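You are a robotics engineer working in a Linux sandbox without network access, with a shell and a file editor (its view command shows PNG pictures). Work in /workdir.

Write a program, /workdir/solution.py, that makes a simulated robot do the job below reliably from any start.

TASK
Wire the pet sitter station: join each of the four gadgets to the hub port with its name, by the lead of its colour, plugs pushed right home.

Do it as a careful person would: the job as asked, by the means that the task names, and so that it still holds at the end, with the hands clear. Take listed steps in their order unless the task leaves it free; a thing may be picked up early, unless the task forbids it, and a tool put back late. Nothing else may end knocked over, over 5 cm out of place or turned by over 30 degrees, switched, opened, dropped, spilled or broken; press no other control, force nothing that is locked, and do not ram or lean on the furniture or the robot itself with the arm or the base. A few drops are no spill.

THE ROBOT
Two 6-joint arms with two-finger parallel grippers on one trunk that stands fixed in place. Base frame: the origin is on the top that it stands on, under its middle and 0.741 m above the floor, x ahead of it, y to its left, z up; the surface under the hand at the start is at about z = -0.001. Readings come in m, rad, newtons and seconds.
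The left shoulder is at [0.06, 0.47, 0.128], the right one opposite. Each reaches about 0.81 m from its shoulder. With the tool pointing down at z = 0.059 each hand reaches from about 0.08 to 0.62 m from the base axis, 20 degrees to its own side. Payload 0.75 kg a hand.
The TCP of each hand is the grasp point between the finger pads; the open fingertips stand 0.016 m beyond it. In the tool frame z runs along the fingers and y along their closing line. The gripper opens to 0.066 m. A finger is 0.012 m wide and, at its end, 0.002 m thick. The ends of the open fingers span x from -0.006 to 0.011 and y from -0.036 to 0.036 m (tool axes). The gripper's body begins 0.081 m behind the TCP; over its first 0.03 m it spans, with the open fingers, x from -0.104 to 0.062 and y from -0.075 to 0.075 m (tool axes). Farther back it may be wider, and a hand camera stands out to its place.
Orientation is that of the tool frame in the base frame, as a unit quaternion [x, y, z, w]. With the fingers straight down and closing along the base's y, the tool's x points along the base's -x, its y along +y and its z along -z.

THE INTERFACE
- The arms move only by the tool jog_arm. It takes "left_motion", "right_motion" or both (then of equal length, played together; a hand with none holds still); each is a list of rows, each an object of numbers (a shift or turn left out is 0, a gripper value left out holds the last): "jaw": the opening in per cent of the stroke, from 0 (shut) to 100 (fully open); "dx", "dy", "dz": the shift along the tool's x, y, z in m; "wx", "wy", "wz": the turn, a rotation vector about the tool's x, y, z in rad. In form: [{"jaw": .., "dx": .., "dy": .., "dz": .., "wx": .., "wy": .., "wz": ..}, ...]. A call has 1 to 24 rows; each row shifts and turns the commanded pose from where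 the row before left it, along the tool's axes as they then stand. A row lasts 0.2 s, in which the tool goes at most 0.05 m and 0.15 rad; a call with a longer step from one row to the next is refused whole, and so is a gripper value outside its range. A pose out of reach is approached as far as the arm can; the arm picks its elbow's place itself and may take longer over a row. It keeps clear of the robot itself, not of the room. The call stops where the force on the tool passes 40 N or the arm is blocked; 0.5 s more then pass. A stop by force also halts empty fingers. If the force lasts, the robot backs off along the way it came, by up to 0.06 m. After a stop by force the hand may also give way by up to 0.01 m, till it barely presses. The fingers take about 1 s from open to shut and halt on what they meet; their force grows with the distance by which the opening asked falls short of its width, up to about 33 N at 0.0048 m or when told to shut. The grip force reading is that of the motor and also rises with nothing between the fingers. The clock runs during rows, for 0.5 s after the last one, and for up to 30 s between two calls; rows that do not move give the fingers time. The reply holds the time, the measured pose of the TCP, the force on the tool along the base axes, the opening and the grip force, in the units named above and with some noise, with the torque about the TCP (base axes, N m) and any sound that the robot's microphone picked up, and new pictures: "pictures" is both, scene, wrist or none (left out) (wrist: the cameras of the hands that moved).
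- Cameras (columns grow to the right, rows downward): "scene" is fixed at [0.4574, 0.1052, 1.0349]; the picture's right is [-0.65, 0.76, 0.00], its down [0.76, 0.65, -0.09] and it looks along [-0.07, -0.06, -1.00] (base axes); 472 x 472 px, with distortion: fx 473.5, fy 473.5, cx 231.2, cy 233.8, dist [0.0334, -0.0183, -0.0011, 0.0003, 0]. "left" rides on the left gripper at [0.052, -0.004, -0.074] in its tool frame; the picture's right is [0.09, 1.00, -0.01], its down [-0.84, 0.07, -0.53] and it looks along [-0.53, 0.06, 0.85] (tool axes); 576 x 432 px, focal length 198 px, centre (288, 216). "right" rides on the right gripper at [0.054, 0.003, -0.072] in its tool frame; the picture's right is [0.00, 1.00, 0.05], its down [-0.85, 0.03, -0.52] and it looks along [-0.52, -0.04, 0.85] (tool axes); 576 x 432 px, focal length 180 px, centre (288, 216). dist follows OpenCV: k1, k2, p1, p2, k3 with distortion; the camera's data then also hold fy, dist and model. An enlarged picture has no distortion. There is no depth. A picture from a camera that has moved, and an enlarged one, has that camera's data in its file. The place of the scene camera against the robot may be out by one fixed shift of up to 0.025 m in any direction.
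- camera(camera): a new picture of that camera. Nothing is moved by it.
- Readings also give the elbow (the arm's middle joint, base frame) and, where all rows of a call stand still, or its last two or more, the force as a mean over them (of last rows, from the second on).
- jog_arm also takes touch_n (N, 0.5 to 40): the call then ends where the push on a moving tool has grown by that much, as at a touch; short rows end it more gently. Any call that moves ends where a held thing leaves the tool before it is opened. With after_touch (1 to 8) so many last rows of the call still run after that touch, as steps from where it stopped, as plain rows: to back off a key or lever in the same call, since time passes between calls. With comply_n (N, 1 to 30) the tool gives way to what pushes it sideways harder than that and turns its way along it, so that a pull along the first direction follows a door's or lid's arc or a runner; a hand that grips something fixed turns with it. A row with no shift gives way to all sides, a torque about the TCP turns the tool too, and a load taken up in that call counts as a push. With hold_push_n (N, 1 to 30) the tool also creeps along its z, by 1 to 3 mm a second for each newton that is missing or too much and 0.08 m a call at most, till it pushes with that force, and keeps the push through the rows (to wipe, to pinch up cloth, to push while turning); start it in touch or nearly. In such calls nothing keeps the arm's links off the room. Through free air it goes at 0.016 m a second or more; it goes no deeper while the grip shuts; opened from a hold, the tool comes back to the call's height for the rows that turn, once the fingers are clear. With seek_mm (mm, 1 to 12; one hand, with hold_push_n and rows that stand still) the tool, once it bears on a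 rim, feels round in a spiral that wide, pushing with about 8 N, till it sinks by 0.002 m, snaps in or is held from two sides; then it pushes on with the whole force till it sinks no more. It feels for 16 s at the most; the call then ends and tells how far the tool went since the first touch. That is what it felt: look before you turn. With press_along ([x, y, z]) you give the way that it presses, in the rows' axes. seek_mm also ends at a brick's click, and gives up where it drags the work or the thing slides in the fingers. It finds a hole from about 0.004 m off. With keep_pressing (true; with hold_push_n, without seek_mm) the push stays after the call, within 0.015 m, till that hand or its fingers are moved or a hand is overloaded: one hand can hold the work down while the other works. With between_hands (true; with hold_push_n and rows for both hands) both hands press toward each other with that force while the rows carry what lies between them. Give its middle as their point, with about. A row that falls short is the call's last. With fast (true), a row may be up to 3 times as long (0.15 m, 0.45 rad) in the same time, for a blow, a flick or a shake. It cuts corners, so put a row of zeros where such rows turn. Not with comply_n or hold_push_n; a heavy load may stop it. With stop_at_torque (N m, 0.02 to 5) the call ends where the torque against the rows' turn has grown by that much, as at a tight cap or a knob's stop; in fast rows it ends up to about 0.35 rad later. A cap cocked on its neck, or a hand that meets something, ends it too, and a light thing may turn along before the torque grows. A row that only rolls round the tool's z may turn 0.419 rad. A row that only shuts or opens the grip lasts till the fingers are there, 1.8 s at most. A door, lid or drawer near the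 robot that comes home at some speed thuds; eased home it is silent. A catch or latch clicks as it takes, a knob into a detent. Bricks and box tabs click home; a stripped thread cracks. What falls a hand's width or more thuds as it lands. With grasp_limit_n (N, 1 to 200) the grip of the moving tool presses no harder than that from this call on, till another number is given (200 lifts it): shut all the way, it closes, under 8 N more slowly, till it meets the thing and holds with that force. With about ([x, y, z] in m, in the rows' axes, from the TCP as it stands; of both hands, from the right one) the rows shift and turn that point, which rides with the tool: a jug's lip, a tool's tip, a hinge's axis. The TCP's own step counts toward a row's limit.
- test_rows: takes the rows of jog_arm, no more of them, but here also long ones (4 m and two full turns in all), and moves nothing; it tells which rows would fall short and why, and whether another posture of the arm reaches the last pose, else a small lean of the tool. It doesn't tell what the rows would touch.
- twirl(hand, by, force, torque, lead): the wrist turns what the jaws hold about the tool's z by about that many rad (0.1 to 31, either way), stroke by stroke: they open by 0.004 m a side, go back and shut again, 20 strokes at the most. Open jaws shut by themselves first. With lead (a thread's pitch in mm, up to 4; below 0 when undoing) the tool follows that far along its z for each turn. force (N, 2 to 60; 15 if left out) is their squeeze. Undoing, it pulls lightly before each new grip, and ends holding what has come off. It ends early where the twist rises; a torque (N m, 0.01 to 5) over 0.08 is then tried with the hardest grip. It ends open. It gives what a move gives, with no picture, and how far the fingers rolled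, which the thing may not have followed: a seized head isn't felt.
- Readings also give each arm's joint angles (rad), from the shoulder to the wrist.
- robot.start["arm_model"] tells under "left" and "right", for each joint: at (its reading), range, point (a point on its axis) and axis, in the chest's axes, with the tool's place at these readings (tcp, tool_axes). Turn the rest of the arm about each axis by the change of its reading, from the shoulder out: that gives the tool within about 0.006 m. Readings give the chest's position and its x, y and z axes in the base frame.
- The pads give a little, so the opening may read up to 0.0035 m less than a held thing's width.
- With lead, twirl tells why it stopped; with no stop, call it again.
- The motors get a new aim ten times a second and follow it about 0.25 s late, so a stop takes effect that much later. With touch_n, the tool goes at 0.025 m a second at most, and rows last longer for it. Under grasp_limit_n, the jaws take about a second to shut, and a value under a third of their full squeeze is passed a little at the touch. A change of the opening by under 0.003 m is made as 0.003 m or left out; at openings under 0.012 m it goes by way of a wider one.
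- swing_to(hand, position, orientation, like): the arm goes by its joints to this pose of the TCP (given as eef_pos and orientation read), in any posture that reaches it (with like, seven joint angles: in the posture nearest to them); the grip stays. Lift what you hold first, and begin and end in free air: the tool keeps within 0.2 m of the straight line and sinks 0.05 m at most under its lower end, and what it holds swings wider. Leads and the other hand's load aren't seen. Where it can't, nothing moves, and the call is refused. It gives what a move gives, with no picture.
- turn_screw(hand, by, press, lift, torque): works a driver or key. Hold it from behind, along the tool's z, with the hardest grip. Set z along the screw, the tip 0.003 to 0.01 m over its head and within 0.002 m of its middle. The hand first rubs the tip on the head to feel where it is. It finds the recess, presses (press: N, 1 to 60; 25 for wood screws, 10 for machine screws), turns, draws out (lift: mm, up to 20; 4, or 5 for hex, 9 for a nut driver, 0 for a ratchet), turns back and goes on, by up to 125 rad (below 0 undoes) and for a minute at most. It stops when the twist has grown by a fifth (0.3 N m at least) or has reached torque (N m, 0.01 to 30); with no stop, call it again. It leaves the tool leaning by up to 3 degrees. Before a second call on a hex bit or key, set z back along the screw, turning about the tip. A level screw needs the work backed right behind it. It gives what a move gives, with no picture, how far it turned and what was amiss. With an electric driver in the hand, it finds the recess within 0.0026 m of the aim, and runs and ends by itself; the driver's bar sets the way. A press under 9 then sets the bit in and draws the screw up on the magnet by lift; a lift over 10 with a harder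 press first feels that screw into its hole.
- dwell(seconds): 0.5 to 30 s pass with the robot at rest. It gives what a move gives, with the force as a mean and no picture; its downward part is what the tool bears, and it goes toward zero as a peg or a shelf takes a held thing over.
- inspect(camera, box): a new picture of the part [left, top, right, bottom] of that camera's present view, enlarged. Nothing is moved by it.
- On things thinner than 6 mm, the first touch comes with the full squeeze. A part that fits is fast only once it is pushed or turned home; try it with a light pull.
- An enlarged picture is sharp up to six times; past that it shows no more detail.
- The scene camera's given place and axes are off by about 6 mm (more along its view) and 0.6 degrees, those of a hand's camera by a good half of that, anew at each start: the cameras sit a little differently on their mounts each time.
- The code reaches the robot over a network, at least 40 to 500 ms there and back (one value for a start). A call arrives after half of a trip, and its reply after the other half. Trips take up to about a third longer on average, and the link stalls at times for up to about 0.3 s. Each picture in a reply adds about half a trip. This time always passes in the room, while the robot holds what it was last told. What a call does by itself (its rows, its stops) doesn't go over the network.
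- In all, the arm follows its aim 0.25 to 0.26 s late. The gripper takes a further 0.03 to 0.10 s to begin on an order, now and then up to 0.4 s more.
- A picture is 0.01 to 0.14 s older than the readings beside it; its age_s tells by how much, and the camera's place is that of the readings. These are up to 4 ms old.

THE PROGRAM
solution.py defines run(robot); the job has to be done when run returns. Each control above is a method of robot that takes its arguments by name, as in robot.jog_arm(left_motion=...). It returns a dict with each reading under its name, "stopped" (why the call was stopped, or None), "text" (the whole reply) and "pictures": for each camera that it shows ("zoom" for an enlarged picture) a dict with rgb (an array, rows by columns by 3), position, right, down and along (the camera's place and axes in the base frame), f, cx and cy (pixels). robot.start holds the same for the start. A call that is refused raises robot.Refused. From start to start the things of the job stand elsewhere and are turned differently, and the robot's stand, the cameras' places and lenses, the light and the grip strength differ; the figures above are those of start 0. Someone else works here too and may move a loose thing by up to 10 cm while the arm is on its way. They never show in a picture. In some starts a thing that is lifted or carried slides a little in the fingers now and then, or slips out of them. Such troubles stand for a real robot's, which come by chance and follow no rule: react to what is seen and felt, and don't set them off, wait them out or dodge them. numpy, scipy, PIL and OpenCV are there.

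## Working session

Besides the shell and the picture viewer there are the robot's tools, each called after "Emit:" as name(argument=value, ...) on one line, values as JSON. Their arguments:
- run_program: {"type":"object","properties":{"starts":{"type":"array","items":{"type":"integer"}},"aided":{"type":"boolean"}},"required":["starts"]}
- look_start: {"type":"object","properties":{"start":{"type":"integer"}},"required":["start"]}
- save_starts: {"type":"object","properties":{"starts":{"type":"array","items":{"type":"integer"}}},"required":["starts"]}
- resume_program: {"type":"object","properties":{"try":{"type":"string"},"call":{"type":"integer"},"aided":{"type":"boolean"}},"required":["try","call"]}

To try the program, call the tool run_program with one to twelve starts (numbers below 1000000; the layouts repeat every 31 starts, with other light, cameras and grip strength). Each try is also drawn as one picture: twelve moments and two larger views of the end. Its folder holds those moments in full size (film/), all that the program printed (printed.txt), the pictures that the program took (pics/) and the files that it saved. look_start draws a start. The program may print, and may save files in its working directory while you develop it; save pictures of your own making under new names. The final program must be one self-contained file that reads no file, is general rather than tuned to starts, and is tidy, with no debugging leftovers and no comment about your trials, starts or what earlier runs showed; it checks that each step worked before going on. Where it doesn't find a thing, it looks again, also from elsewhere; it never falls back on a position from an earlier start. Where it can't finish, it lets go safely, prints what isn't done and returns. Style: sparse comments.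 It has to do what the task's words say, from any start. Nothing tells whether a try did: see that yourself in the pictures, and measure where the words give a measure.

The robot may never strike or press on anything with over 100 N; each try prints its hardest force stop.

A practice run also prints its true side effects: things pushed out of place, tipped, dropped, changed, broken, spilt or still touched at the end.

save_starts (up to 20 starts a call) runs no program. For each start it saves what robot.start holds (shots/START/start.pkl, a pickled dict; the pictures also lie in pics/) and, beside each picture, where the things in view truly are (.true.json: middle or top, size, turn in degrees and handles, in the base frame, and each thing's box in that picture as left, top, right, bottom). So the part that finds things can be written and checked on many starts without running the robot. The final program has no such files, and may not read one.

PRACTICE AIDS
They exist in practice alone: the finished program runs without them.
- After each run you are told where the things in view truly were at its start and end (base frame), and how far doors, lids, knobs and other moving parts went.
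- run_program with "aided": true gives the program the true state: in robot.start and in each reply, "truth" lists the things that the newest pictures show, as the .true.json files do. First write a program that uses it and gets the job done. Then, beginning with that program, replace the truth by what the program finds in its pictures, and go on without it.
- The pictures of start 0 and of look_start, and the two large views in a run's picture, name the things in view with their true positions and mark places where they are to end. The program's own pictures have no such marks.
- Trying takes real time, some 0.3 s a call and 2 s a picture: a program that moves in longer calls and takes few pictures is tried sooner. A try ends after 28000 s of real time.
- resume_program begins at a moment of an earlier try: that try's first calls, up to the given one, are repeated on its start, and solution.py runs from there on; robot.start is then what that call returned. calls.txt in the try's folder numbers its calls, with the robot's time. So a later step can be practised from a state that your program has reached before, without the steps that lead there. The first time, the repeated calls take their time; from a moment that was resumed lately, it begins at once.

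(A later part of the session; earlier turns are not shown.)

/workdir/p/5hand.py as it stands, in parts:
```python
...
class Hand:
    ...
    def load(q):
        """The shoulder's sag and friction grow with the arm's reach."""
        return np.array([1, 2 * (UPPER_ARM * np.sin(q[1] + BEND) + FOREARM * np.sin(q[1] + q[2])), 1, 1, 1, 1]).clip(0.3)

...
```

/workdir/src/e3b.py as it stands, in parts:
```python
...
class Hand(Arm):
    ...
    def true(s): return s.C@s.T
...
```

```bash
cd /workdir && cat p/6plan.py p/rec.py; cat u2.py show.py lg mk ed.py; ls runs | tail -30; ls runs/019_start19 | head -30
```

```text
# ---------------------------------------------------------------- what to do next, with which hand and grip

# A plug goes to its port, or first to a spot: out of another lead's way, or to where a hand can take it on.
# Poses are in the station frame; take and leave are small turns of the grip about the plug.
Step = namedtuple('Step', 'port colour plug hand grip take leave spot')


def grip(pitch, reverse):
    """The tool in the plug's frame. Pitch leans it toward the tip; unless reversed, its camera looks at the tip."""
    pinch = shift(np.interp(pitch, (0, 0.3), (0.022, 0.026)), 0, -0.003)
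    return pinch @ turn('y', -pitch) @ turn('x', np.pi) @ turn('z', np.pi * reverse) @ shift(-0.0036, 0, -0.0156)


def levelled(plug):
    return shift(*apply(plug, (0.021, 0, 0))) @ turn('z', yaw_of(plug)) @ shift(-0.021)


def ramp(value, free, limit):
    """A cost that grows from 0 at free to 1 at the limit, and on from there."""
    return np.maximum((value - free) / (limit - free), 0) ** 2


def mate_of(index):
    return next(other for other, port in enumerate(PORTS) if port[0] == PORTS[index][0] and other != index)


def spans_others(index):
    return abs(mate_of(index) - index) > 1


def gap_to(points, others):
    """How near each set of others comes to any of the points, seen from above."""
    if not len(points):
        return np.ones(others.shape[:-2])
    return cKDTree(points[:, :2]).query(others[..., :2])[0].min(-1)


def body_of(plugs):
    return apply(plugs, box((-0.003, 0.012, 0.026), (0,), (0,)))


def way(start, end):
    return np.linspace(start, end, 50, axis=-2)


class Planner:
    # The two long leads have to cross, so they go first, and the one that passes over the other is finished first.
    ORDER = (7, 4, 3, 1, 0, 2, 5, 6)
    PITCH, REVERSE = combinations(np.arange(-36, 37, 4) * DEG, (False, True))
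    GRIPS = grip(PITCH, REVERSE)
    ROLL, YAW = np.array([(0, 0), (-10, 0), (10, 0), (-18, 0), (18, 0), (0, -10), (0, 10)]).T * DEG
    LEANS = shift(0.023) @ turn('z', YAW) @ turn('x', ROLL) @ shift(-0.023)
    RELAY = 3.0

    def __init__(self, scene, hands):
        self.scene, self.hands = scene, hands
        self.filled = scene.filled
        self.setbacks, self.relays = [], Counter()
        self.plugs, self.queue = {}, []

    def crowding(self, tools, opening):
        """Cost of how near the hand comes to the station, the board and the plugs that are in."""
        def gap(points):
            points = apply(tools, points).astype(np.float32)
            nearest = station_distance(points, self.scene.scale)
            for index in self.filled:
                beyond = abs(points - self.scene.port(index)[:3, 3] * (0, 1, 0)) - (0.045, 0.008, 0.046)
                nearest = np.minimum(nearest, beyond.max(-1))
            return nearest.min(-1), points[..., 2].min(-1)
        return 3 * ramp(gap(blade_points(opening))[0], 0.008, 0) + 3 * ramp(np.minimum(*gap(housing_points())), 0.02, 0.003)

    def effort(self, hand, tools, rolls=(-np.pi, np.pi)):
        """Cost of how near the arm comes to its limits."""
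        readings = hand.reading_for(self.scene.station @ tools)
        q = joints(hand.side, readings)
        stretch = norm(to_wrist(hand.side, readings), axis=-1)
        margin = (np.minimum(q - LOW, HIGH - q) * (1, 4, 4, 1, 1, 0.6)).min(-1)
        able = (stretch < STRETCH + 0.004) & (margin > 0.04) & (q[..., 5] > rolls[0]) & (q[..., 5] < rolls[1])
        return np.where(able, 1.5 * ramp(stretch, 0.575, STRETCH) + 2 * ramp(margin, 0.2, 0.04), np.inf)

    def on_board(self, hand, plugs):
        """For plugs lying there, the cost of each grip and the lean that goes with it."""
        tools = plugs[:, None, None] @ (self.LEANS[:, None] @ self.GRIPS)
        cost = self.effort(hand, tools, (np.where(self.REVERSE, -2, -np.pi), np.where(self.REVERSE, np.pi, 0.2)))
        cost += (ramp(abs(self.ROLL), 0, 8 * DEG) + ramp(abs(self.YAW), 0, 12 * DEG))[:, None]
        cost += ramp(abs(self.PITCH + 4 * DEG), 0, 35 * DEG) + 0.5 * self.REVERSE
        if len(plugs) > 1:
            cost[cost > cost.min(1, keepdims=True)] = np.inf
        able = np.isfinite(cost)
        if able.any():
            cost[able] += np.concatenate([self.crowding(part, 0.034) for part in np.array_split(tools[able], able.sum() // 500 + 1)])
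        return cost.min(1), self.LEANS[cost.argmin(1)]

    def at_port(self, hand, index):
        """The same for pushing a plug into this port. Only a round tip allows much of a lean."""
        colour = PORTS[index][0]
        rolls = np.linspace(-1, 1, 13) * (30 if len(TIP[colour]) == 1 else 4) * DEG
        home = self.scene.port(index) @ turn('x', rolls)[:, None] @ self.GRIPS
        cost = self.effort(hand, shift((TIP_LENGTH[colour] + 12) * MM) @ home, (-np.pi, 0.2))
        cost += self.effort(hand, home) + self.crowding(home, 0.022) + ramp(abs(rolls), 0, rolls[-1])[:, None]
        cost[:, self.REVERSE] = np.inf
        return cost.min(0), turn('x', rolls[cost.argmin(0)])

    def working_place(self):
        """Where the station has to stand, near where it is, for the arms to reach all its ports well."""
        station, options = self.scene.station, []
        for x, y in [(0, 0)] + [(-0.03, y) for y in np.arange(-0.075, 0.091, 0.015)]:
            self.scene.station, cost = station @ shift(x, y), 3 * bool(x) + 40 * abs(y)
            for index in range(1, 6):
                below = shift(0.05, self.scene.port(index)[1, 3], 0.007)[None]
                cost += min(30, *[(self.at_port(hand, index)[0] + 0.3 * np.minimum(self.on_board(hand, below)[0], 15)).min()
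                                  for hand in self.hands])
            options.append((cost, self.scene.station))
        self.scene.station = station
        say('#places', [round(float(o[0])) for o in options])  #DBG
        return min(options, key=lambda option: option[0])[1]

    def litter(self, colour):
        """Points of the other leads."""
        return np.vstack([points for other, points in self.scene.cables.items() if other != colour])

    def assign(self):
        """Give each loose plug its port, and put these ports in order."""
        self.plugs = {}
        for colour in COLOURS:
            ports = [index for index in self.ORDER if PORTS[index][0] == colour and index not in self.filled]
            plugs = list(self.scene.loose[colour])
            if len(plugs) == 1:
                ports.sort(key=lambda index: abs(self.scene.port(index)[1, 3] - plugs[0][1, 3]))
            elif plugs and spans_others(ports[0]):
                ports.sort()
                plugs.sort(key=lambda plug: plug[1, 3])
            else:
                plugs.sort(key=lambda plug: abs(self.scene.port(ports[0])[1, 3] - plug[1, 3]))
            self.plugs.update(zip(ports, plugs))
        failures = Counter(step.port for step in self.setbacks)
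        self.queue = sorted(self.plugs, key=lambda index: (failures[index] // 3, self.ORDER.index(index)))

    def course(self, index):
        """Where the cable will run once this port is filled."""
        port, mate = self.scene.port(index), mate_of(index)
        end = self.plugs[mate] if mate in self.queue[self.queue.index(index):] else self.scene.port(mate)
        span = end[1, 3] - port[1, 3]
        if abs(span) > 0.3:
            end = shift(0.122, port[1, 3] + 0.34 * np.sign(span)) @ turn('z', -80 * DEG * np.sign(span))
        t = np.linspace(0, 1, 60)[:, None]
        for reach in np.arange(0.05, 0.3, 0.005):
            a, b, d, c = [apply(T, (0.042 + x, 0, 0))[:2] for T in (port, end) for x in (0, reach)]
            curve = (1 - t) ** 3 * a + 3 * t * (1 - t) * ((1 - t) * b + t * c) + t ** 3 * d
            if norm(np.diff(curve, axis=0), axis=1).sum() > CABLE_LENGTH * MM:
                break
        return np.vstack([np.linspace(port[:2, 3], a, 8), curve])

    def in_the_way(self, plugs, index, earlier):
        """From 0 to 1, how far plugs bound for index would be covered or shut in by the lead in the earlier port."""
        course, body = self.course(earlier), body_of(plugs)
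        risk = ramp(gap_to(course[:16], body), 0.042, 0.025)
        if earlier != mate_of(index):
            risk += ramp(gap_to(course, body), 0.03, 0.012)
            if spans_others(index) and spans_others(earlier):
                risk += gap_to(course, way(body[..., 2, :], body_of(self.scene.port(index))[2])) < 0.008
        return np.minimum(risk, 1)

    def spots(self, plug, index):
        """Places to lay a plug down on its way to the port, and the cost of each."""
        colour, port, mate = PORTS[index][0], self.scene.port(index), mate_of(index)
        before = self.queue[:self.queue.index(index)]
        low, high = sorted((plug[1, 3], port[1, 3]))
        x, y, yaw = combinations((0.03, 0.042, 0.055, 0.07, 0.09, 0.11, 0.13),
                                 np.arange(max(low - 0.12, -0.38), min(high + 0.12, 0.38), 0.012), np.arange(-80, 81, 20) * DEG)
        spots = shift(x, y, 7 * MM * self.scene.scale) @ turn('z', yaw)
        body, here = body_of(spots), body_of(plug)[2]
        cost = 3 * (np.hypot(x - plug[0, 3], y - plug[1, 3]) + 1.1 * np.hypot(x - 0.05, y - port[1, 3])) + ramp(x, 0.045, 0.025)
        cost += 4 * ramp(gap_to(self.litter(colour), body), 0.03, 0.012)
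        for other in set(COLOURS) - {colour}:
            crossed = gap_to(self.scene.cables[other], way(here, body[:, 2])) < 0.005
            cost += crossed * (4 if any(PORTS[earlier][0] == other for earlier in before) else 0.5)
        anchor = np.array([0.2, here[1], 0])
        if mate in self.filled:
            anchor[1] = self.scene.port(mate)[1, 3]
            cost += 3 * ramp(np.hypot(x, y - anchor[1]), 0.27, 0.33) + 4 * ramp(abs(body[:, 2, 1] - anchor[1]), 0.045, 0.025)
            beside = anchor[1]
        else:
            beside = body_of(self.plugs[mate])[2, 1] if mate in self.plugs else 1
            for other, lying in self.plugs.items():
                if other != index:
                    cost += 4 * np.minimum(ramp(gap_to(body_of(lying), way(body[:, 2], anchor)), 0.035, 0.015), 1)
        cost += 6 * np.minimum(ramp((body[:, 2, 1] - beside) * np.sign(here[1] - beside), 0.045, 0.028), 1)
        bend = abs(yaw - np.arctan2(anchor[1] - y, anchor[0] - x))
        cost += bend ** 2 + 2 * ramp(bend, 45 * DEG, 80 * DEG)
        for rank, earlier in enumerate(before):
            cost += (self.RELAY if rank else 15) * self.in_the_way(spots, index, earlier)
        best = cost.argsort()[:800]
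        return spots[best], cost[best]

    def route(self, index, aside=False):
        """The cheapest way to bring a plug into its port, if aside by way of a spot: its cost and first step."""
        colour, plug = PORTS[index][0], self.plugs[index]
        takes = {hand: [part[0] for part in self.on_board(hand, plug[None])] for hand in self.hands}
        ports = {hand: self.at_port(hand, index) for hand in self.hands}
        for failed in self.setbacks:
            if failed.port == index:
                takes[failed.hand][0] += 1.0 * (norm(rotvec(inv(failed.grip) @ self.GRIPS), axis=1) < 5 * DEG)
        options = [(np.inf, None)]
        for hand in () if aside else self.hands:
            g = (takes[hand][0] + ports[hand][0]).argmin()
            options.append((takes[hand][0][g] + ports[hand][0][g],
                            Step(index, colour, plug, hand, self.GRIPS[g], takes[hand][1][g], ports[hand][1][g], None)))
        floor = min(takes[hand][0].min() for hand in self.hands) + min(ports[hand][0].min() for hand in self.hands)
        if min(cost for cost, _ in options) > floor + self.RELAY:
            spots, spot_cost = self.spots(plug, index)
            tables = {hand: self.on_board(hand, spots) for hand in self.hands}
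            rest = np.full(len(spots), np.inf)
            for _ in range(3):
                onward = {hand: np.minimum(ports[hand][0], (tables[hand][0] + rest[:, None]).min(0)) for hand in self.hands}
                ahead = self.RELAY + np.min([(tables[hand][0] + onward[hand]).min(1) for hand in self.hands], 0)
                rest = ahead + (1 if aside else spot_cost)
            for hand in self.hands:
                total = takes[hand][0] + tables[hand][0] + (ahead + spot_cost)[:, None]
                s, g = np.unravel_index(total.argmin(), total.shape)
                options.append((total[s, g], Step(index, colour, plug, hand, self.GRIPS[g], takes[hand][1][g],
                                                  tables[hand][1][s, g], spots[s])))
        say('#route', index, aside, [round(float(o[0]), 1) for o in options[1:]])  #DBG
        return min(options, key=lambda option: option[0])

    def make_room(self):
        """A step that takes a plug out of the way of the next lead, if one has to go and can."""
        def trouble(plug, index):
            return [self.in_the_way(plug, index, earlier) for earlier in self.queue[:self.queue.index(index)]] or [0]

        for index in self.queue[1:]:
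            if trouble(self.plugs[index], index)[0] > 0.5:
                mate, y = mate_of(index), self.plugs[index][1, 3]
                mate_leads = mate in self.queue[1:] and (self.plugs[mate][1, 3] - y) * (self.scene.port(index)[1, 3] - y) > 0
                for moved in (index, mate, index)[:3 if mate_leads else 1]:
                    step = self.route(moved, aside=True)[1] if self.relays[moved] < 4 else None
                    if step is None:
                        continue
                    before, after = trouble(step.plug, moved), trouble(step.spot, moved)
                    passes = mate_leads and moved == index and gap_to(
                        way(step.plug[:2, 3], step.spot[:2, 3]) * (0, 1), body_of(self.plugs[mate]) * (0, 1, 0)) < 0.025
                    if not passes and (after[0] < 0.5 if moved == index else sum(after) < sum(before) - 0.3):
                        return step
        return None

    def next_step(self):
        self.assign()
        for _ in self.plugs:
            step = self.make_room() or self.route(self.queue[0])[1]
            if step:
                self.relays[step.port] += step.spot is not None
                return step
            self.queue.append(self.queue.pop(0))
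        return None

    def resting_place(self, step, plug):
        """The step that lays the held plug down near where it is."""
        spots, cost = self.spots(plug, step.port)
        efforts, leans = self.on_board(step.hand, spots)
        g = abs(self.GRIPS - step.grip).sum((1, 2)).argmin()
        s = (cost + np.minimum(efforts[:, g], 1e3)).argmin()
        return step._replace(spot=spots[s], leave=leans[s, g])

    def clear_height(self, start, goal):
        """The least height of the TCP at which a plug can be carried from one tool pose to the other."""
        low, high = sorted((start[1, 3], goal[1, 3]))
        over_leads = any(low - 0.015 < self.scene.port(index)[1, 3] < high + 0.015 for index in self.filled)
        tools = np.array([blend(start, goal, t) for t in np.linspace(0, 1, 25)])
        for height in np.arange(0.095 if over_leads else 0.055, 0.17, 0.015):
            tools[:, 2, 3] = height
            if self.crowding(tools, 0.02).max() < 0.5:
                break
        return height

    def way_in(self, plug, colour, grasp=None):
        """Where along the plug, and how wide open, the fingers come down clear of other leads: cost, shift, opening."""
        half = WIDTH[colour] * MM * self.scene.scale / 2
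        own, foreign = [apply(inv(plug), np.c_[points, np.zeros(len(points))])
                        for points in (self.scene.cables[colour], self.litter(colour))]
        options = []
        for along in np.array([0, -10, -20, -32, 16, 26, 38]) * MM:
            body = half if along <= 0 else 0.004
            x, y, _ = np.vstack([foreign, own[abs(own[:, 1]) > body + 0.005]]).T
            crowding = 0 if grasp is None else self.crowding(plug @ shift(along) @ grasp, 0.03)
            for gap in (0.009, 0.006, 0.004):
                count = np.sum((abs(x - 0.023 - along) < 0.008) & (abs(y) < body + gap + 0.005))
                options.append((0.2 * min(count, 20) + 30 * abs(along) + 100 * (0.009 - gap) + crowding, along, 2 * (body + gap)))
        return min(options)

    def hold(self, hand, pusher, index):
        """Where this hand's shut fingers press the station down while its partner, at pusher, pushes a plug in."""
        tops = [(-32, -168, 116), (-38, 270, 118)] + [(-32, y, 70) for y in range(-70, 71, 20)]
        k, lean, bearing, roll = combinations(range(len(tops)), np.arange(15, 56, 10) * DEG,
                                              hand.side * np.array([30, 60, 90]) * DEG, np.arange(12) * 30 * DEG)
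        points = np.array(tops)[k] * MM * self.scene.scale
        tools = shift(*points.T) @ turn('z', bearing) @ turn('y', np.pi - lean) @ turn('z', roll) @ shift(-0.0036, 0, -0.0156)
        cost = self.effort(hand, tools) + self.crowding(shift(z=0.009) @ tools, 0)
        cost += 3 * ramp(norm(to_wrist(hand.side, self.scene.station @ tools), axis=1), 0.54, STRETCH)
        shape = np.vstack([blade_points(0.03), housing_points()])
        ways = np.array([(0, hand.side * np.cos(a), np.sin(a)) for a in np.arange(-20, 51, 10) * DEG]).T
        swept = apply(np.stack([pusher, shift(z=0.06) @ pusher]), shape).reshape(-1, 3)
        apart = ((swept @ ways).min(0) - (apply(tools, shape) @ ways).max(1)).max(1)
        cost += 4 * ramp(apart, 0.05, 0.015) + 8 * abs(points[:, 1] - self.scene.port(index)[1, 3]) + ramp(lean, 0, 45 * DEG)
        b = cost.argmin()  #DBG
        say('#hold', tops[k[b]], np.round(np.array([lean[b], bearing[b], roll[b]]) / DEG), 'apart %.3f cost %.1f' % (apart[b], cost[b]))  #DBG
        return tools[cost.argmin()]

    def shove(self, place):
        """The push that best brings the station toward a place: its length, the hand, the tool's pose and its way."""
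        sides = [(-32, -302, 90), (-42, 312, -90), (0, -296, 180), (0, 302, 180), (-64, -270, 0), (-84, 270, 0)]
        pushes = []
        for x, y, bearing in sides:
            touch = shift(x * MM * self.scene.scale, y * MM * self.scene.scale, 0.028) @ turn('z', bearing * DEG)
            pushes.append(((inv(self.scene.station @ touch) @ place @ touch)[0, 3], touch))
        length, touch = max(pushes, key=lambda push: push[0])
        hand = self.hands[int(touch[1, 3] < 0)]
        lean, roll = combinations(np.array([25, 35, 45]) * DEG, np.arange(12) * 30 * DEG)
        tools = touch @ turn('y', np.pi - lean) @ turn('z', roll) @ shift(-0.0036, 0, -0.0156)
        cost = self.crowding(shift(*-0.012 * touch[:3, 0]) @ tools, 0) + lean + 2 * abs(np.sin(roll))
        cost += sum(self.effort(hand, shift(*along * touch[:3, 0]) @ tools) for along in (-0.025, length + 0.03))
        return length, hand, tools[cost.argmin()], touch[:3, 0]
import pickle
np.set_printoptions(precision=1,suppress=True,linewidth=200)
MAXFAIL=3
def six(T): return np.r_[T[:3,3]/MM,rotvec(T)/DEG].round(1)
class Rec:
    def __init__(s,robot): s.r=robot; s.start=robot.start; s.Refused=robot.Refused; s.log=[('start',{},robot.start,None)]; s.hands=[]; s.f=open('log.txt','w'); s.n=0
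    def __getattr__(s,n):
        def f(**k):
            r=getattr(s.r,n)(**k); s.log.append((n,k,r,{h.name:dict(aim=h.aim.copy(),mount=h.mount,opening=h.opening,offset=h.offset.copy(),tilt=h.tilt) for h in s.hands}))
            if r.get('heard') and r['heard']!='snap': s.say('SOUND',r['heard'])
            return r
        return f
    def say(s,*a): print('%d'%(len(s.log)-1),*a,file=s.f,flush=True)
    def save(s):
        for n,k,r,_ in s.log[1:]:
            for p in r.get('pictures',{}).values(): p['jpg']=cv2.imencode('.jpg',p.pop('rgb')[...,::-1],[cv2.IMWRITE_JPEG_QUALITY,97])[1]
        pickle.dump(s.log,open('log.pkl','wb'))
def begin(robot):
    global REC; REC=Rec(robot); return REC
def say(*a): REC.say(*a)
def mark(**k): list(REC.log[-1][2]['pictures'].values())[0].update(k)
def describe(st):
    REC.step=st
    g=np.argmin(abs(Planner.GRIPS-st.grip).sum((1,2))); f=lambda T:''.join('%s%d'%(c,v) for c,v in zip('xz',six(T)[[3,5]]) if abs(v)>0.5)
    REC.log[-1][2]['step']=dict(st._asdict(),hand=st.hand.name)
    return '%s%d (%d,%d,%d) '%(st.colour,st.port,*six(st.plug)[[0,1,5]])+'%s%s%d%s/%s'%(st.hand.name[0].upper(),'r' if Planner.REVERSE[g] else '',round(Planner.PITCH[g]/DEG),f(st.take),f(st.leave))+('' if st.spot is None else '>(%d,%d,%d)'%tuple(six(st.spot)[[0,1,5]]))
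def snapshot(job):
    sc=job.scene; im=np.ascontiguousarray(sc.rgb[...,::-1].astype('u1'))
    for c,P in [(c,P) for c in COLOURS for P in sc.loose[c]]+[(PORTS[i][0],sc.port(i)) for i in job.filled]:
        for part in plug_parts(c,sc.scale): cv2.polylines(im,[cv2.convexHull((apply(P,part)[:,1::-1]*1000+(500,80)).round().astype('i4'))],True,(0,255,255),1)
    cv2.putText(im,str(len(REC.log)-1),(5,25),0,0.9,(255,255,255),2); cv2.imwrite('survey%02d.jpg'%REC.n,im); REC.n+=1
    mark(state=dict(station=sc.station.copy(),scale=sc.scale,camera=sc.camera,loose=dict(sc.loose),cables=dict(sc.cables),filled=set(job.filled),home=job.home,place=job.place))
    say('#survey q%.2f s%.3f'%(sc.q[0],sc.scale),six(sc.station),sc.scores[-4:])
import glob,json,pickle,time,sys
for _f in sorted(glob.glob('/workdir/p/[1-8]*.py')): exec(compile(open(_f).read(),_f,'exec'))
from mont import mont
np.set_printoptions(precision=3,suppress=True,linewidth=200)
def say(*a): pass
def mark(**k): pass
def load(d):
    L=pickle.load(open(glob.glob(f'/workdir/runs/{d}/log.pkl')[0],'rb'))
    for n,k,r,_ in L:
        for p in r.get('pictures',{}).values():
            if 'jpg' in p: p['rgb']=cv2.imdecode(p['jpg'],1)[...,::-1]
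    return L
def truth(i):
    t=json.load(open(f'/workdir/shots/{i}/pics/000_scene.true.json'))['things']
    st=[x for x in t if x['name'].startswith('pet')][0]; s=st['size'][0]/0.636
    return shift(*st['centre'][:2],st['foot_top_z'][0])@turn('z',(st['yaw']-90)*DEG)@shift(0.0447*s), s, t
def six(T): return np.r_[T[:3,3]/MM,rotvec(T)/DEG].round(1)
def dots(im,v,T,P,col=(0,255,255),k=1):
    for u in ((v.pixels(T,P)+0.5)*k-0.5).round().astype(int):
        if 0<=u[0]<im.shape[1] and 0<=u[1]<im.shape[0]: im[u[1],u[0]]=col
    return im
def poly(im,v,T,Ps,col=(0,255,255),k=1,hull=False):
    for p in Ps:
        if apply(T,p)[:,2].min()<0.02: continue
        h=np.clip(((v.pixels(T,p)+0.5)*k-0.5)*8,-1e6,1e6).round().astype(np.int32)
        cv2.polylines(im,[cv2.convexHull(h) if hull else h],True,col,1,cv2.LINE_AA,3)
    return im
def bgr(v): return np.ascontiguousarray(v.rgb[...,::-1].astype('u1'))
def plot(series,w=300,h=220,title='',line=True):
    im=np.full((h,w,3),255,'u1'); X=np.concatenate([s[0] for s in series]); Y=np.concatenate([s[1] for s in series])
    x0,x1,y0,y1=X.min(),X.max(),Y.min(),Y.max()
    for (x,y),c in zip(series,[(255,0,0),(0,0,255),(0,150,0),(0,0,0),(200,0,200),(0,160,200)]*9):
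        p=np.c_[10+(np.array(x)-x0)/(x1-x0+1e-9)*(w-20),h-15-(np.array(y)-y0)/(y1-y0+1e-9)*(h-35)].round().astype('i4')
        if line: cv2.polylines(im,[p],False,c,1,cv2.LINE_AA)
        for q in p: cv2.circle(im,tuple(map(int,q)),2,c,-1)
    cv2.putText(im,'%s x[%.3g,%.3g] y[%.3g,%.3g]'%(title,x0,x1,y0,y1),(2,12),0,0.4,(0,0,0)); return im
from u2 import *
ims=[]
for a in sys.argv[1:]:
    if 'start' in a: L=load(a); s=truth(int(a.split('start')[1])%31)[1]; continue
    i=int(a)
    while not L[i][2].get('pictures'): i+=1
    for name,c in L[i][2]['pictures'].items():
        v=View(c); im=bgr(v); s=c.get('s',s)
        if 'TS' in c: poly(im,v,c['TS'],sum([port_marks(a,b,s) for a,b in PORTS],[]))
        if 'TP' in c: poly(im,v,c['TP'],plug_parts(c['col'],s),(255,255,0),hull=True)
        cv2.putText(im,str(i),(5,25),0,0.9,(255,255,255),2); ims.append(cv2.copyMakeBorder(im,0,max(0,im.shape[1]*3//4-im.shape[0]),0,max(0,im.shape[0]*4//3-im.shape[1]),0))
mont(ims,min(4,len(ims)),'v/m.png',int(__import__("os").environ.get("W",440)))
#!/bin/bash
# ./lg [-a] RUN...  (-a: with the # lines)
F='^[0-9]* #'; if [ "$1" = -a ]; then F='^$'; shift; fi
for r in "$@"; do for d in /workdir/runs/$r; do echo "## ${d##*/}"; grep -v "$F" $d/log.txt | tr -s ' ' | sed 's/\[ /[/g; s/ \]/]/g; s/\. / /g; s/\.\]/]/g; s/-0 /0 /g'; done; done
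#!/bin/bash
cd /workdir; cat p/[1-8]*.py p/rec.py > solution.py; python3 -c "import solution" && echo built
def sub(f,a,b):
    f='/workdir/p/'+f; s=open(f).read(); assert s.count(a)>=1,(f,a); open(f,'w').write(s.replace(a,b))
def between(f,a,b,new):
    f='/workdir/p/'+f; s=open(f).read(); i=s.index(a); j=s.index(b,i) if b else len(s); open(f,'w').write(s[:i]+new+s[j:])
010_start4
011_start10
011_start16
011_start25
011_start4
012_start10
012_start12
012_start13
012_start17
012_start18
012_start19
012_start2
012_start21
012_start27
012_start5
012_start7
012_start9
016_start16
016_start25
016_start4
017_start16
018_start16
019_start0
019_start16
019_start19
019_start2
019_start21
019_start25
019_start27
019_start4
calls.txt
film
film.png
log.pkl
log.txt
pics
printed.txt
solution.py
survey00.jpg
survey01.jpg
survey02.jpg
survey03.jpg
survey04.jpg
survey05.jpg
survey06.jpg
survey07.jpg
survey08.jpg
survey09.jpg
survey10.jpg
survey11.jpg
survey12.jpg
survey13.jpg
survey14.jpg
survey15.jpg
survey16.jpg
survey17.jpg
survey18.jpg
survey19.jpg
survey20.jpg
survey21.jpg
```

```bash
cd /workdir && python3 show.py 019_start19 11 16 18 20 180 182 184 462 && ./lg -a 019_start19 | sed -n 1,12p; ./lg -a 019_start19 | awk '$1>=184 && $1<=260'
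```

```text
## 019_start19
8 #survey q0.92 s0.974 [472.1 29.1 4 0 0 4.2] [[1.91, 1.59, 1.12, 1.07], [1.8, 1.77, 1.37, 1.19], [1.92, 1.91, 1.4, 1.1], [1.94, 1.94, 1.42, 0.98]]
11 #face 0.96 [-1.6 -2.3 -5.5 0.5 2.1 -1.5]
11 bearings right [-1.9 2 5.5] [0.7 -2.1 1.5]
16 face 0.46 [0 0 0 0 0 -0]
18 face 0.49 [0 0 0 0 0 -0]
20 face 0.50 [0 0 0 0 0 -0]
20 !! the left camera does not find the ports
25 #survey q0.92 s0.974 [472.1 29.1 4 0 0 4.2] [[1.89, 1.65, 1.28, 1.04], [1.77, 1.76, 1.27, 1.25], [1.91, 1.91, 1.38, 1.08], [1.95, 1.94, 1.38, 1.07]]
28 face 0.46 [0 0 0 0 0 -0]
30 face 0.48 [0 0 0 0 0 0]
32 face 0.51 [0 0 0 0 0 0]
184 #face 0.90 [-5.1 -2.8 -6.7 -2.9 0.4 -2.2]
184 bearings left [-5.2 2.5 6.7] [-2.9 -0.6 2.2]
186 #places [46, 23, 23, 24, 23, 25, 28, 27, 25, 22, 20, 19, 18]
186 == shove 89 right [-0.1 1 0]
188 #shove [-6.8 108.1 1.1] [0 0 0]
189 #shove [-3.4 98.9 5] [-3.3 -1.3 -1.2]
190 #shove [-4.9 88.7 3.6] [-4.5 -2.1 -0.7]
191 #shove [-8.5 88.6 2.2] [-4 -6 -0.9]
192 #shove [-11 88.4 1.8] [-3.8 -9.8 -0.7]
193 #shove [-12.8 88.1 2.6] [-3.1 -14.4 -0.6]
194 #shove [-13.5 87.9 3.1] [-2.2 -18 -1.3]
195 #shove [-14.9 87.7 4] [0 -22.2 -1.7]
202 #survey q0.93 s0.974 [472 29.3 4 0 0 4.2] [[1.88, 1.64, 1.15, 1.07], [1.76, 1.68, 1.3, 1.23], [1.92, 1.9, 1.38, 1.12], [1.95, 1.94, 1.39, 1.02]]
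202 == shove 89 right [-0.1 1 0]
204 #shove [-7.8 109.9 0.8] [0 0 0]
205 #shove [-4.3 99.7 3] [-2.7 -1.1 -0.5]
206 #shove [-3.5 88.5 3.5] [-3.9 -2.4 -1.1]
207 #shove [-8.6 88.3 3.4] [-4.2 -5.9 -1.4]
208 #shove [-10.7 88.1 2.9] [-3.5 -9.8 -1.5]
209 #shove [-11.9 87.9 2.9] [-3.2 -14.7 -1.3]
210 #shove [-13.2 87.8 3.1] [-3.1 -19 -1.2]
211 #shove [-14.4 87.7 3.9] [-0.5 -22.6 -1.6]
218 #survey q0.93 s0.974 [472 29.6 4 0 0 4.2] [[1.88, 1.52, 1.15, 1.01], [1.8, 1.77, 1.31, 1.23], [1.92, 1.9, 1.12, 1.09], [1.94, 1.94, 1.39, 1.04]]
218 == shove 89 right [-0.1 1 0]
220 #shove [-8.5 107.2 2.4] [0 0 0]
221 #shove [-5.9 98.4 2.6] [-0.8 -0.5 -0.6]
222 #shove [-1.7 88.5 4] [-3.9 -2.9 -0.9]
223 #shove [-8 88.1 3.2] [-4.2 -6.2 -1.1]
224 #shove [-10.6 88.1 2.5] [-3.3 -10.4 -1.2]
225 #shove [-11.6 87.6 3.4] [-3.2 -14.5 -1.1]
226 #shove [-12.8 87.6 3.9] [-2.1 -18.2 -1.4]
227 #shove [-12.7 87.5 4.7] [-1.2 -22.8 -1.5]
234 #survey q0.92 s0.974 [472 29.8 4 0 0 4.2] [[1.87, 1.6, 1.33, 1.02], [1.81, 1.77, 1.29, 1.22], [1.92, 1.9, 1.39, 1.12], [1.94, 1.92, 1.39, 0.98]]
234 == shove 89 right [-0.1 1 0]
236 #shove [-6.7 108.6 1.5] [0 0 0]
237 #shove [-3.3 100.5 4.7] [-3.3 -1.1 -1.2]
238 #shove [-3.5 88.4 2.7] [-4.4 -1.5 -1.2]
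239 #shove [-8.6 88 3.2] [-3.4 -6.2 -1.2]
240 #shove [-11.1 87.6 1.9] [-4 -10 -1.1]
241 #shove [-12.6 87.3 2.4] [-3.4 -14.1 -1.6]
242 #shove [-14.6 87.4 3.1] [-1.9 -18.5 -1.3]
243 #shove [-15.6 87.2 3.9] [1 -21.8 -1.8]
250 #survey q0.92 s0.974 [472 30 4 0 0 4.2] [[1.87, 1.55, 1.2, 1.08], [1.77, 1.74, 1.25, 1.21], [1.92, 1.89, 1.38, 1.11], [1.93, 1.93, 1.38, 1.05]]
250 == shove 89 right [-0.1 1 0]
252 #shove [-7.1 108.7 1.6] [0 0 0]
253 #shove [-3.3 98.9 5.3] [-3 -1 -0.5]
254 #shove [-3.8 87.9 3.3] [-4.2 -2 -1.2]
255 #shove [-9.4 87.5 2] [-4.3 -6.3 -0.8]
256 #shove [-11.8 87.5 2.4] [-3.5 -10.7 -1.4]
257 #shove [-13.1 87.2 3.1] [-2.2 -14.4 -1.1]
258 #shove [-14.7 87.1 3.6] [1.1 -17.9 -1.1]
259 !! right arm stopped: stopped in row 4 (right hand): the arm was blocked (hand on something outside); the commanded pose is now the measured one
```

View /workdir/v/m.png

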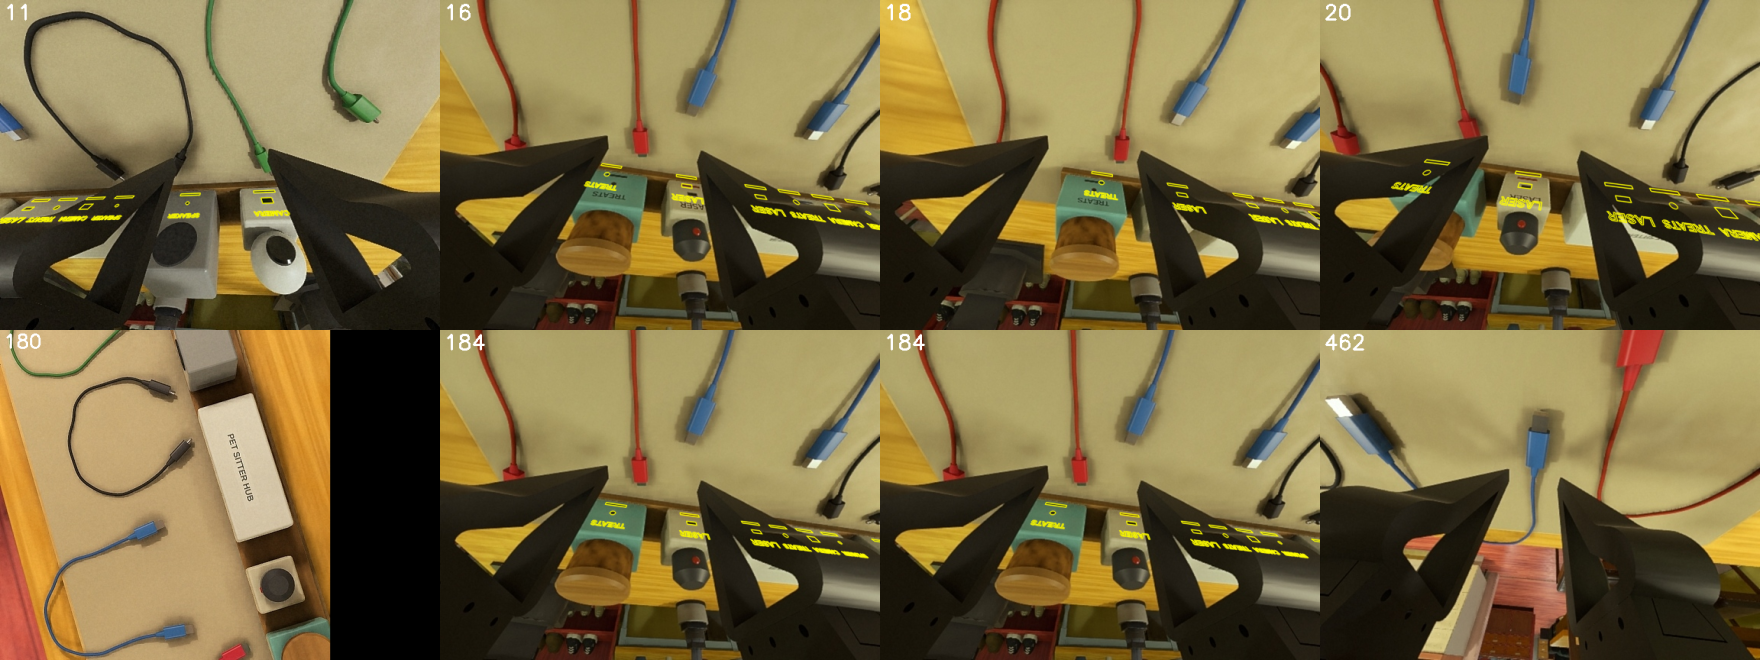

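View /workdir/runs/019_start19/film.png

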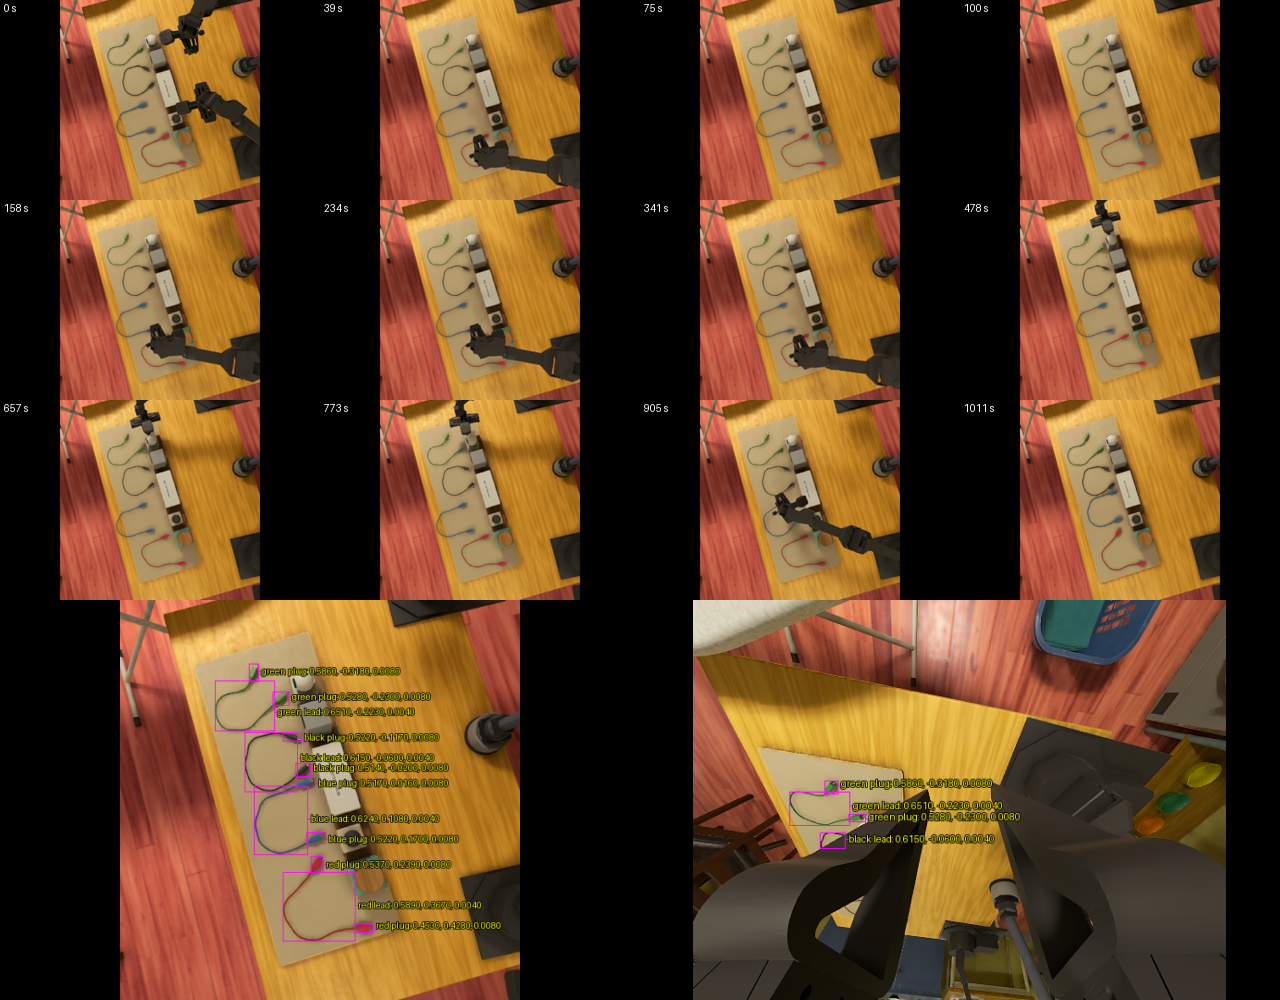

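```bash
cd /workdir && for s in 21 27 2; do ./lg -a 019_start$s | grep -E "shove|places|##" | cut -c1-110 | head -70; done
```

```text
## 019_start21
18 #places [19, 15, 14, 14, 15, 14, 13, 11, 11, 11, 12, 13, 14]
18 == shove 29 right [-1 0 0]
20 #shove [-49.9 -0.2 3.7] [0 0 0]
21 #shove [-37.2 1.5 13.9] [4.8 2.2 -1.9]
22 #shove [-31.2 4.3 4.9] [10 1.9 -2]
23 #shove [-24.3 6.4 1.1] [13.1 3.5 -2.1]
24 #shove [-16.2 7.5 -0.3] [14.2 1.8 -1.8]
25 #shove [-6.3 7.8 -1.5] [13.5 -0.2 -0.9]
26 #shove [-3 8.2 -1.5] [15.2 -1.6 0]
27 #shove [-1.4 8.1 -1.4] [13.6 -3.6 0.1]
34 == shove 31 left [-1 0 0]
36 #shove [-52.2 3.8 0.9] [0 0 0]
37 #shove [-39.2 1.2 12.9] [5.2 -0.4 -1.6]
38 #shove [-32.6 -0.2 3.5] [13 -1.5 -1.1]
39 #shove [-23.2 -2.6 2.1] [15.6 -1.1 -1.6]
40 #shove [-11.8 -3.9 1.2] [15.6 -0.8 -1.5]
41 #shove [-0.9 -2.4 0.3] [15.1 -0.1 -1.6]
52 == shove 30 right [0 1 0]
54 #shove [1.9 48.5 1.2] [0 0 0]
55 #shove [3.4 41.2 3.9] [-3.1 -1.7 -0.9]
56 #shove [1.7 29.9 3.5] [-2.8 -2 -0.9]
57 #shove [-4.1 29.8 3.4] [-3.1 -9 -0.9]
58 #shove [-5.9 29.4 3.7] [-2.6 -14.5 -1]
59 #shove [-9.1 29.1 3.9] [-3.2 -20.7 -0.6]
60 #shove [-5.6 19.7 3.4] [-3.1 -22.8 -1]
61 #shove [-0.2 7.2 2.7] [-3.1 -23.1 -1.2]
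62 #shove [-0.6 0.7 1] [-3.2 -22.6 -0.8]
660 == shove 32 left [1 0 0]
662 #shove [53.3 1.1 -1.2] [0 0 0]
663 #shove [47 -2.1 5.4] [-2.4 1.1 -1.3]
664 #shove [35 -0.4 1.8] [-2.8 1 -2]
665 #shove [32.9 0.2 8.1] [-13.7 0.8 -1.9]
666 #shove [23.1 -1.1 6.1] [-16.6 1 -1.6]
667 #shove [12.5 -1.2 2.7] [-17.2 1.4 -1.6]
668 #shove [-0.5 -0.8 1.4] [-17.8 1.8 -1.2]
675 == shove 29 left [0 -1 0]
676 #shove [-0.9 -48.2 -0.6] [0 0 0]
677 #shove [-1.7 -38.2 0.4] [-0.1 -0.2 -0.1]
678 #shove [-0.9 -26.4 1.2] [0.3 0.1 -0.3]
679 #shove [-2.5 -26 2.5] [1.4 6 -1.2]
680 #shove [-3 -26 4.5] [2.2 12.8 -1.9]
681 #shove [-2.8 -26.9 4.5] [1.7 22.2 -2.3]
682 #shove [0.4 -13 1.4] [2.2 21.9 -1.6]
683 #shove [1 -3.7 -0.3] [-0.1 23.9 0.4]
684 #shove [1 -3.7 -0.3] [-4.1 25.7 1.6]
691 == shove 37 left [0 -1 0]
692 #shove [-3 -57.9 -0.5] [0 0 0]
693 #shove [-1.7 -46.7 1.6] [0.1 0 -0.8]
694 #shove [-0.4 -34.7 3] [1.2 -0.4 -1.4]
695 #shove [-0.2 -22.7 3.6] [1.6 -0.2 -1.5]
696 #shove [0.6 -10.6 2.8] [2.4 -0.4 -2.2]
697 #shove [1.4 -2.9 3.2] [0.9 1.5 -2.6]
698 #shove [1.8 -2.9 3.3] [-1.3 2.2 -3.2]
699 #shove [1.4 -2.8 2.2] [-1.1 4 -3.5]
700 #shove [0.2 -2.8 1.5] [-1.4 5.2 -3.2]
701 #shove [0.3 -2.8 1] [-0.7 7 -3.3]
702 #shove [0.1 -2.7 0.3] [-0.9 7.9 -3.1]
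703 #shove [-0.5 -2.4 0.5] [-0.8 9.7 -3.4]
704 #shove [-1.5 -2.6 0.1] [-0.7 10.8 -3.2]
705 #shove [-2.4 -2.6 0] [-0.4 12.1 -2.9]
706 #shove [-3 -2.6 -1.2] [1 13.3 -2.6]
714 == shove 37 left [0 -1 0]
715 #shove [-2.4 -56.8 -0.3] [0 0 0]
716 #shove [-1.1 -46.9 2.4] [0.5 0.4 -0.9]
717 #shove [-0.4 -34.6 2.8] [1.5 0.2 -1.2]
718 #shove [0 -22.5 2.9] [1.3 0.2 -1.9]
719 #shove [0.9 -10.3 3.1] [1.5 0.6 -2.4]
720 #shove [1.5 -2.5 2.8] [1.2 1.1 -2.4]
721 #shove [1.3 -2.6 2.7] [1 2.6 -2.8]
## 019_start27
19 #places [28, 18, 17, 16, 15, 14, 15, 18, 17, 16, 15, 16, 16]
19 == shove 29 left [-1 -0.2 0]
21 #shove [-49.3 -9.8 0.6] [0 0 0]
22 #shove [-36.1 -10.3 10.1] [2.9 -1.2 -1.8]
23 #shove [-29.7 -8.8 3.2] [7.4 -0.3 -1.6]
24 #shove [-24.8 -11.6 0.9] [11.8 1.1 -1.8]
25 #shove [-15.2 -7.8 1.3] [12 1.6 -1.6]
26 #shove [-4.1 -4.8 2.1] [12.4 1.6 -2]
27 #shove [0.7 -2.1 -0.1] [11.6 1.6 -1.6]
38 == shove 32 right [-1 -0.3 0]
40 #shove [-52.2 -12.4 3.6] [0 0 0]
41 #shove [-41.4 -11.3 13] [13.8 5.8 0.1]
42 #shove [-30.5 -6.8 4.8] [13 5.7 0]
43 #shove [-25.1 -3.6 -0.8] [20.6 7.2 0.2]
44 #shove [-14.4 0.4 -3.6] [20.8 7 0.7]
45 #shove [-4.8 3.9 -2.9] [20.7 6.9 1.7]
46 #shove [-2 4.3 -3.7] [21.7 6.2 3.8]
53 == shove 13 left [0.2 -1 0]
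55 #shove [8.7 -32 -0.4] [0 0 0]
56 #shove [8.4 -23.9 3.3] [-2.4 1.7 -1.1]
57 #shove [3.5 -16.3 2.7] [-2.6 4.6 -0.9]
58 #shove [0.4 -16.4 5.9] [-5.2 14.9 -1.4]
59 #shove [-0.9 -7.9 4.9] [-5.8 18.9 -0.7]
60 #shove [-1.6 -1.1 3.5] [-6.1 17.8 -1.4]
## 019_start2
18 #places [8, 9, 9, 8, 7, 6, 6, 8, 8, 8, 9, 8, 9]
18 == shove 29 right [-1 -0.1 0]
20 #shove [-52 -3 1.5] [0 0 0]
21 #shove [-38.1 -0.3 12.8] [4.5 1.6 -1.4]
22 #shove [-31 0 4.5] [9.5 1.8 -1.4]
23 #shove [-23.5 3.5 1.7] [12.4 1.7 -1.3]
24 #shove [-13.4 6.9 -0.6] [12.1 0.3 -0.1]
25 #shove [-3.5 9.2 -1.9] [13.2 -1.3 0.2]
26 #shove [-3.4 9.3 -1.9] [14.4 -3 1.6]
27 #shove [-3.1 9.3 -1.8] [13.9 -5.5 1.5]
28 #shove [-3.1 9.4 -1.8] [12.8 -8.1 2.7]
29 #shove [-3 9.4 -1.8] [15.5 -9.3 4.7]
30 #shove [-2.9 9.5 -1.9] [16.9 -10.9 4.6]
31 #shove [-2.9 9.5 -1.8] [15.5 -13.1 6.6]
32 #shove [-2.8 9.5 -1.9] [15.8 -15.2 7.5]
33 #shove [-2.7 9.5 -1.9] [16.4 -17.1 8.7]
40 == shove 29 left [-1 0 0]
42 #shove [-48.7 -1.6 2] [0 0 0]
43 #shove [-36 -3.5 10.7] [3.5 -1.4 -1.6]
44 #shove [-27.1 -1.9 5.5] [5.5 -1.4 -2.1]
45 #shove [-21.7 -5.5 0.4] [11.8 -0.5 -1.6]
46 #shove [-11.7 -5.6 0.7] [12.2 -0.3 -1.6]
47 #shove [-1.2 -2.4 -0.3] [12.4 0.1 -1.4]
718 == shove 28 right [1 0.1 0]
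720 #shove [50 4 -0.3] [0 0 0]
721 #shove [43.2 5.3 4.2] [-2.6 -1.7 -0.8]
722 #shove [31.5 3.2 3.1] [-2.2 -1.9 -0.7]
723 #shove [27.1 0.1 5.2] [-8.7 -2.9 -1.4]
724 #shove [20.1 -1.5 4.2] [-12.6 -3.1 -0.9]
725 #shove [7.8 0.5 2.7] [-14.5 -3.2 -0.6]
726 #shove [-0.4 1.6 1.6] [-13 -3.4 -1.2]
737 == shove 25 left [1 0.1 0]
739 #shove [45.8 6 -1] [0 0 0]
740 #shove [38.9 2.8 3.4] [-2 1.6 -1.3]
741 #shove [26.8 1.3 1.6] [-2.1 1.8 -1.2]
742 #shove [25.2 4.8 4] [-10.3 1 -1.1]
743 #shove [14.3 3.3 3.6] [-13.5 0.9 -1.3]
744 #shove [3.8 0 1.4] [-13.3 1.3 -0.9]
745 #shove [-0.3 0 1.2] [-12.6 0.8 -1.1]
```

```bash
cd /workdir && ./lg -a 019_start21 | awk '$1>=650' | grep -v "#shove" | cut -c1-150; cat runs/019_start21/printed.txt | tail -20; python3 - <<'E'
import json
t=json.load(open('/workdir/shots/19/pics/000_scene.true.json'))
print(json.dumps(t)[:3000])
E
```

```text
660 #survey q0.90 s0.994 [417.5 91.5 4 0 0 0.2] [[], [], [], []]
660 == shove 32 left [1 0 0]
675 #survey q0.64 s0.994 [426.3 91.3 4 0 0 -0.9] [[], [], [], []]
675 == shove 29 left [0 -1 0]
691 #survey q0.64 s0.994 [435.7 98.3 4 0 0 -2.2] [[], [], [], []]
691 == shove 37 left [0 -1 0]
714 #survey q0.63 s0.994 [435.7 98.3 4 0 0 -2.2] [[], [], [], []]
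714 == shove 37 left [0 -1 0]
737 #survey q0.64 s0.994 [435.7 98.2 4 0 0 -2.2] [[], [], [], []]
737 == shove 37 left [0 -1 0]
760 #survey q0.64 s0.994 [435.7 98.1 4 0 0 -2.2] [[], [], [], []]
760 == shove 37 left [0 -1 0]
783 #survey q0.65 s0.994 [435.7 98 4 0 0 -2.2] [[], [], [], []]
783 == shove 37 left [0 -1 0]
806 #survey q0.65 s0.994 [435.7 97.9 4 0 0 -2.2] [[], [], [], []]
806 == shove 37 left [0 -1 0]
819 #survey q0.65 s0.994 [435.7 97.9 4 0 0 -2.2] [[], [], [], []]
819 == shove 36 left [0 -1 0]
842 #survey q0.65 s0.994 [435.7 97.8 4 0 0 -2.2] [[], [], [], []]
All four leads are plugged in.
{"time_s": 0.0, "things": [{"name": "green lead", "centre": [0.65, -0.223, 0.004], "corners": [[0.55, -0.219, 0.008], [0.601, -0.296, 0.008], [0.714, -0.235, 0.003], [0.661, -0.17, 0.003]], "top_z": 0.008, "box": [112, 96, 182, 154]}, {"name": "green plug", "centre": [0.588, -0.318, 0.008], "size": [0.014, 0.014, 0.054], "yaw": 149.0, "tilt": 90, "foot_top_z": [0.001, 0.015], "box": [152, 75, 161, 97]}, {"name": "green plug", "centre": [0.528, -0.232, 0.008], "size": [0.014, 0.014, 0.054], "yaw": 120.0, "tilt": 90, "foot_top_z": [0.001, 0.015], "box": [180, 107, 198, 123]}, {"name": "black lead", "centre": [0.615, -0.061, 0.004], "corners": [[0.534, -0.009, 0.008], [0.543, -0.131, 0.008], [0.641, -0.126, 0.003], [0.642, 0.002, 0.003]], "top_z": 0.008, "box": [147, 154, 209, 226]}, {"name": "black plug", "centre": [0.523, -0.118, 0.008], "size": [0.014, 0.014, 0.05], "yaw": 57.0, "tilt": 90, "foot_top_z": [0.001, 0.015], "box": [192, 156, 213, 166]}, {"name": "black plug", "centre": [0.515, -0.022, 0.008], "size": [0.014, 0.014, 0.05], "yaw": 124.0, "tilt": 90, "foot_top_z": [0.001, 0.015], "box": [207, 191, 222, 208]}, {"name": "blue lead", "centre": [0.689, 0.159, 0.003], "corners":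 [[0.602, 0.218, 0.008], [0.61, 0.079, 0.008], [0.72, 0.108, 0.003], [0.73, 0.21, 0.002]], "top_z": 0.008, "box": [133, 251, 201, 323]}, {"name": "blue plug", "centre": [0.586, 0.075, 0.008], "size": [0.016, 0.014, 0.053], "yaw": 100.0, "tilt": 90, "foot_top_z": [0.001, 0.015], "box": [184, 241, 206, 253]}, {"name": "blue plug", "centre": [0.578, 0.22, 0.008], "size": [0.016, 0.014, 0.053], "yaw": 87.0, "tilt": 90, "foot_top_z": [0.001, 0.015], "box": [200, 303, 224, 313]}, {"name": "red lead", "centre": [0.584, 0.355, 0.004], "corners": [[0.474, 0.42, 0.008], [0.53, 0.274, 0.008], [0.645, 0.313, 0.003], [0.601, 0.406, 0.003]], "top_z": 0.008, "box": [191, 326, 277, 394]}, {"name": "red plug", "centre": [0.508, 0.268, 0.008], "size": [0.017, 0.014, 0.05], "yaw": 105.0, "tilt": 90, "foot_top_z": [0.001, 0.015], "box": [237, 315, 258, 328]}, {"name": "red plug", "centre": [0.453, 0.426, 0.008], "size": [0.017, 0.014, 0.05], "yaw": 74.0, "tilt": 90, "foot_top_z": [0.001, 0.015], "box": [276, 381, 298, 391]}, {"name": "pet sitter station", "centre": [0.43, 0.026, 0.059], "size": [0.621, 0.087, 0.116], "yaw": 94.0, "tilt": 0, "foot_top_z": [0.001, 0.117], "box": [199, 81, 316, 348]}, {"name": "wiring board", "centre": [0.55, 0.034, -0.004], "size": [0.86, 0.34, 0.01], "yaw": 94.0, "tilt": 0, "foot_top_z": [-0.009, 0.001], "box": [86, 36, 332, 432]}]}
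```

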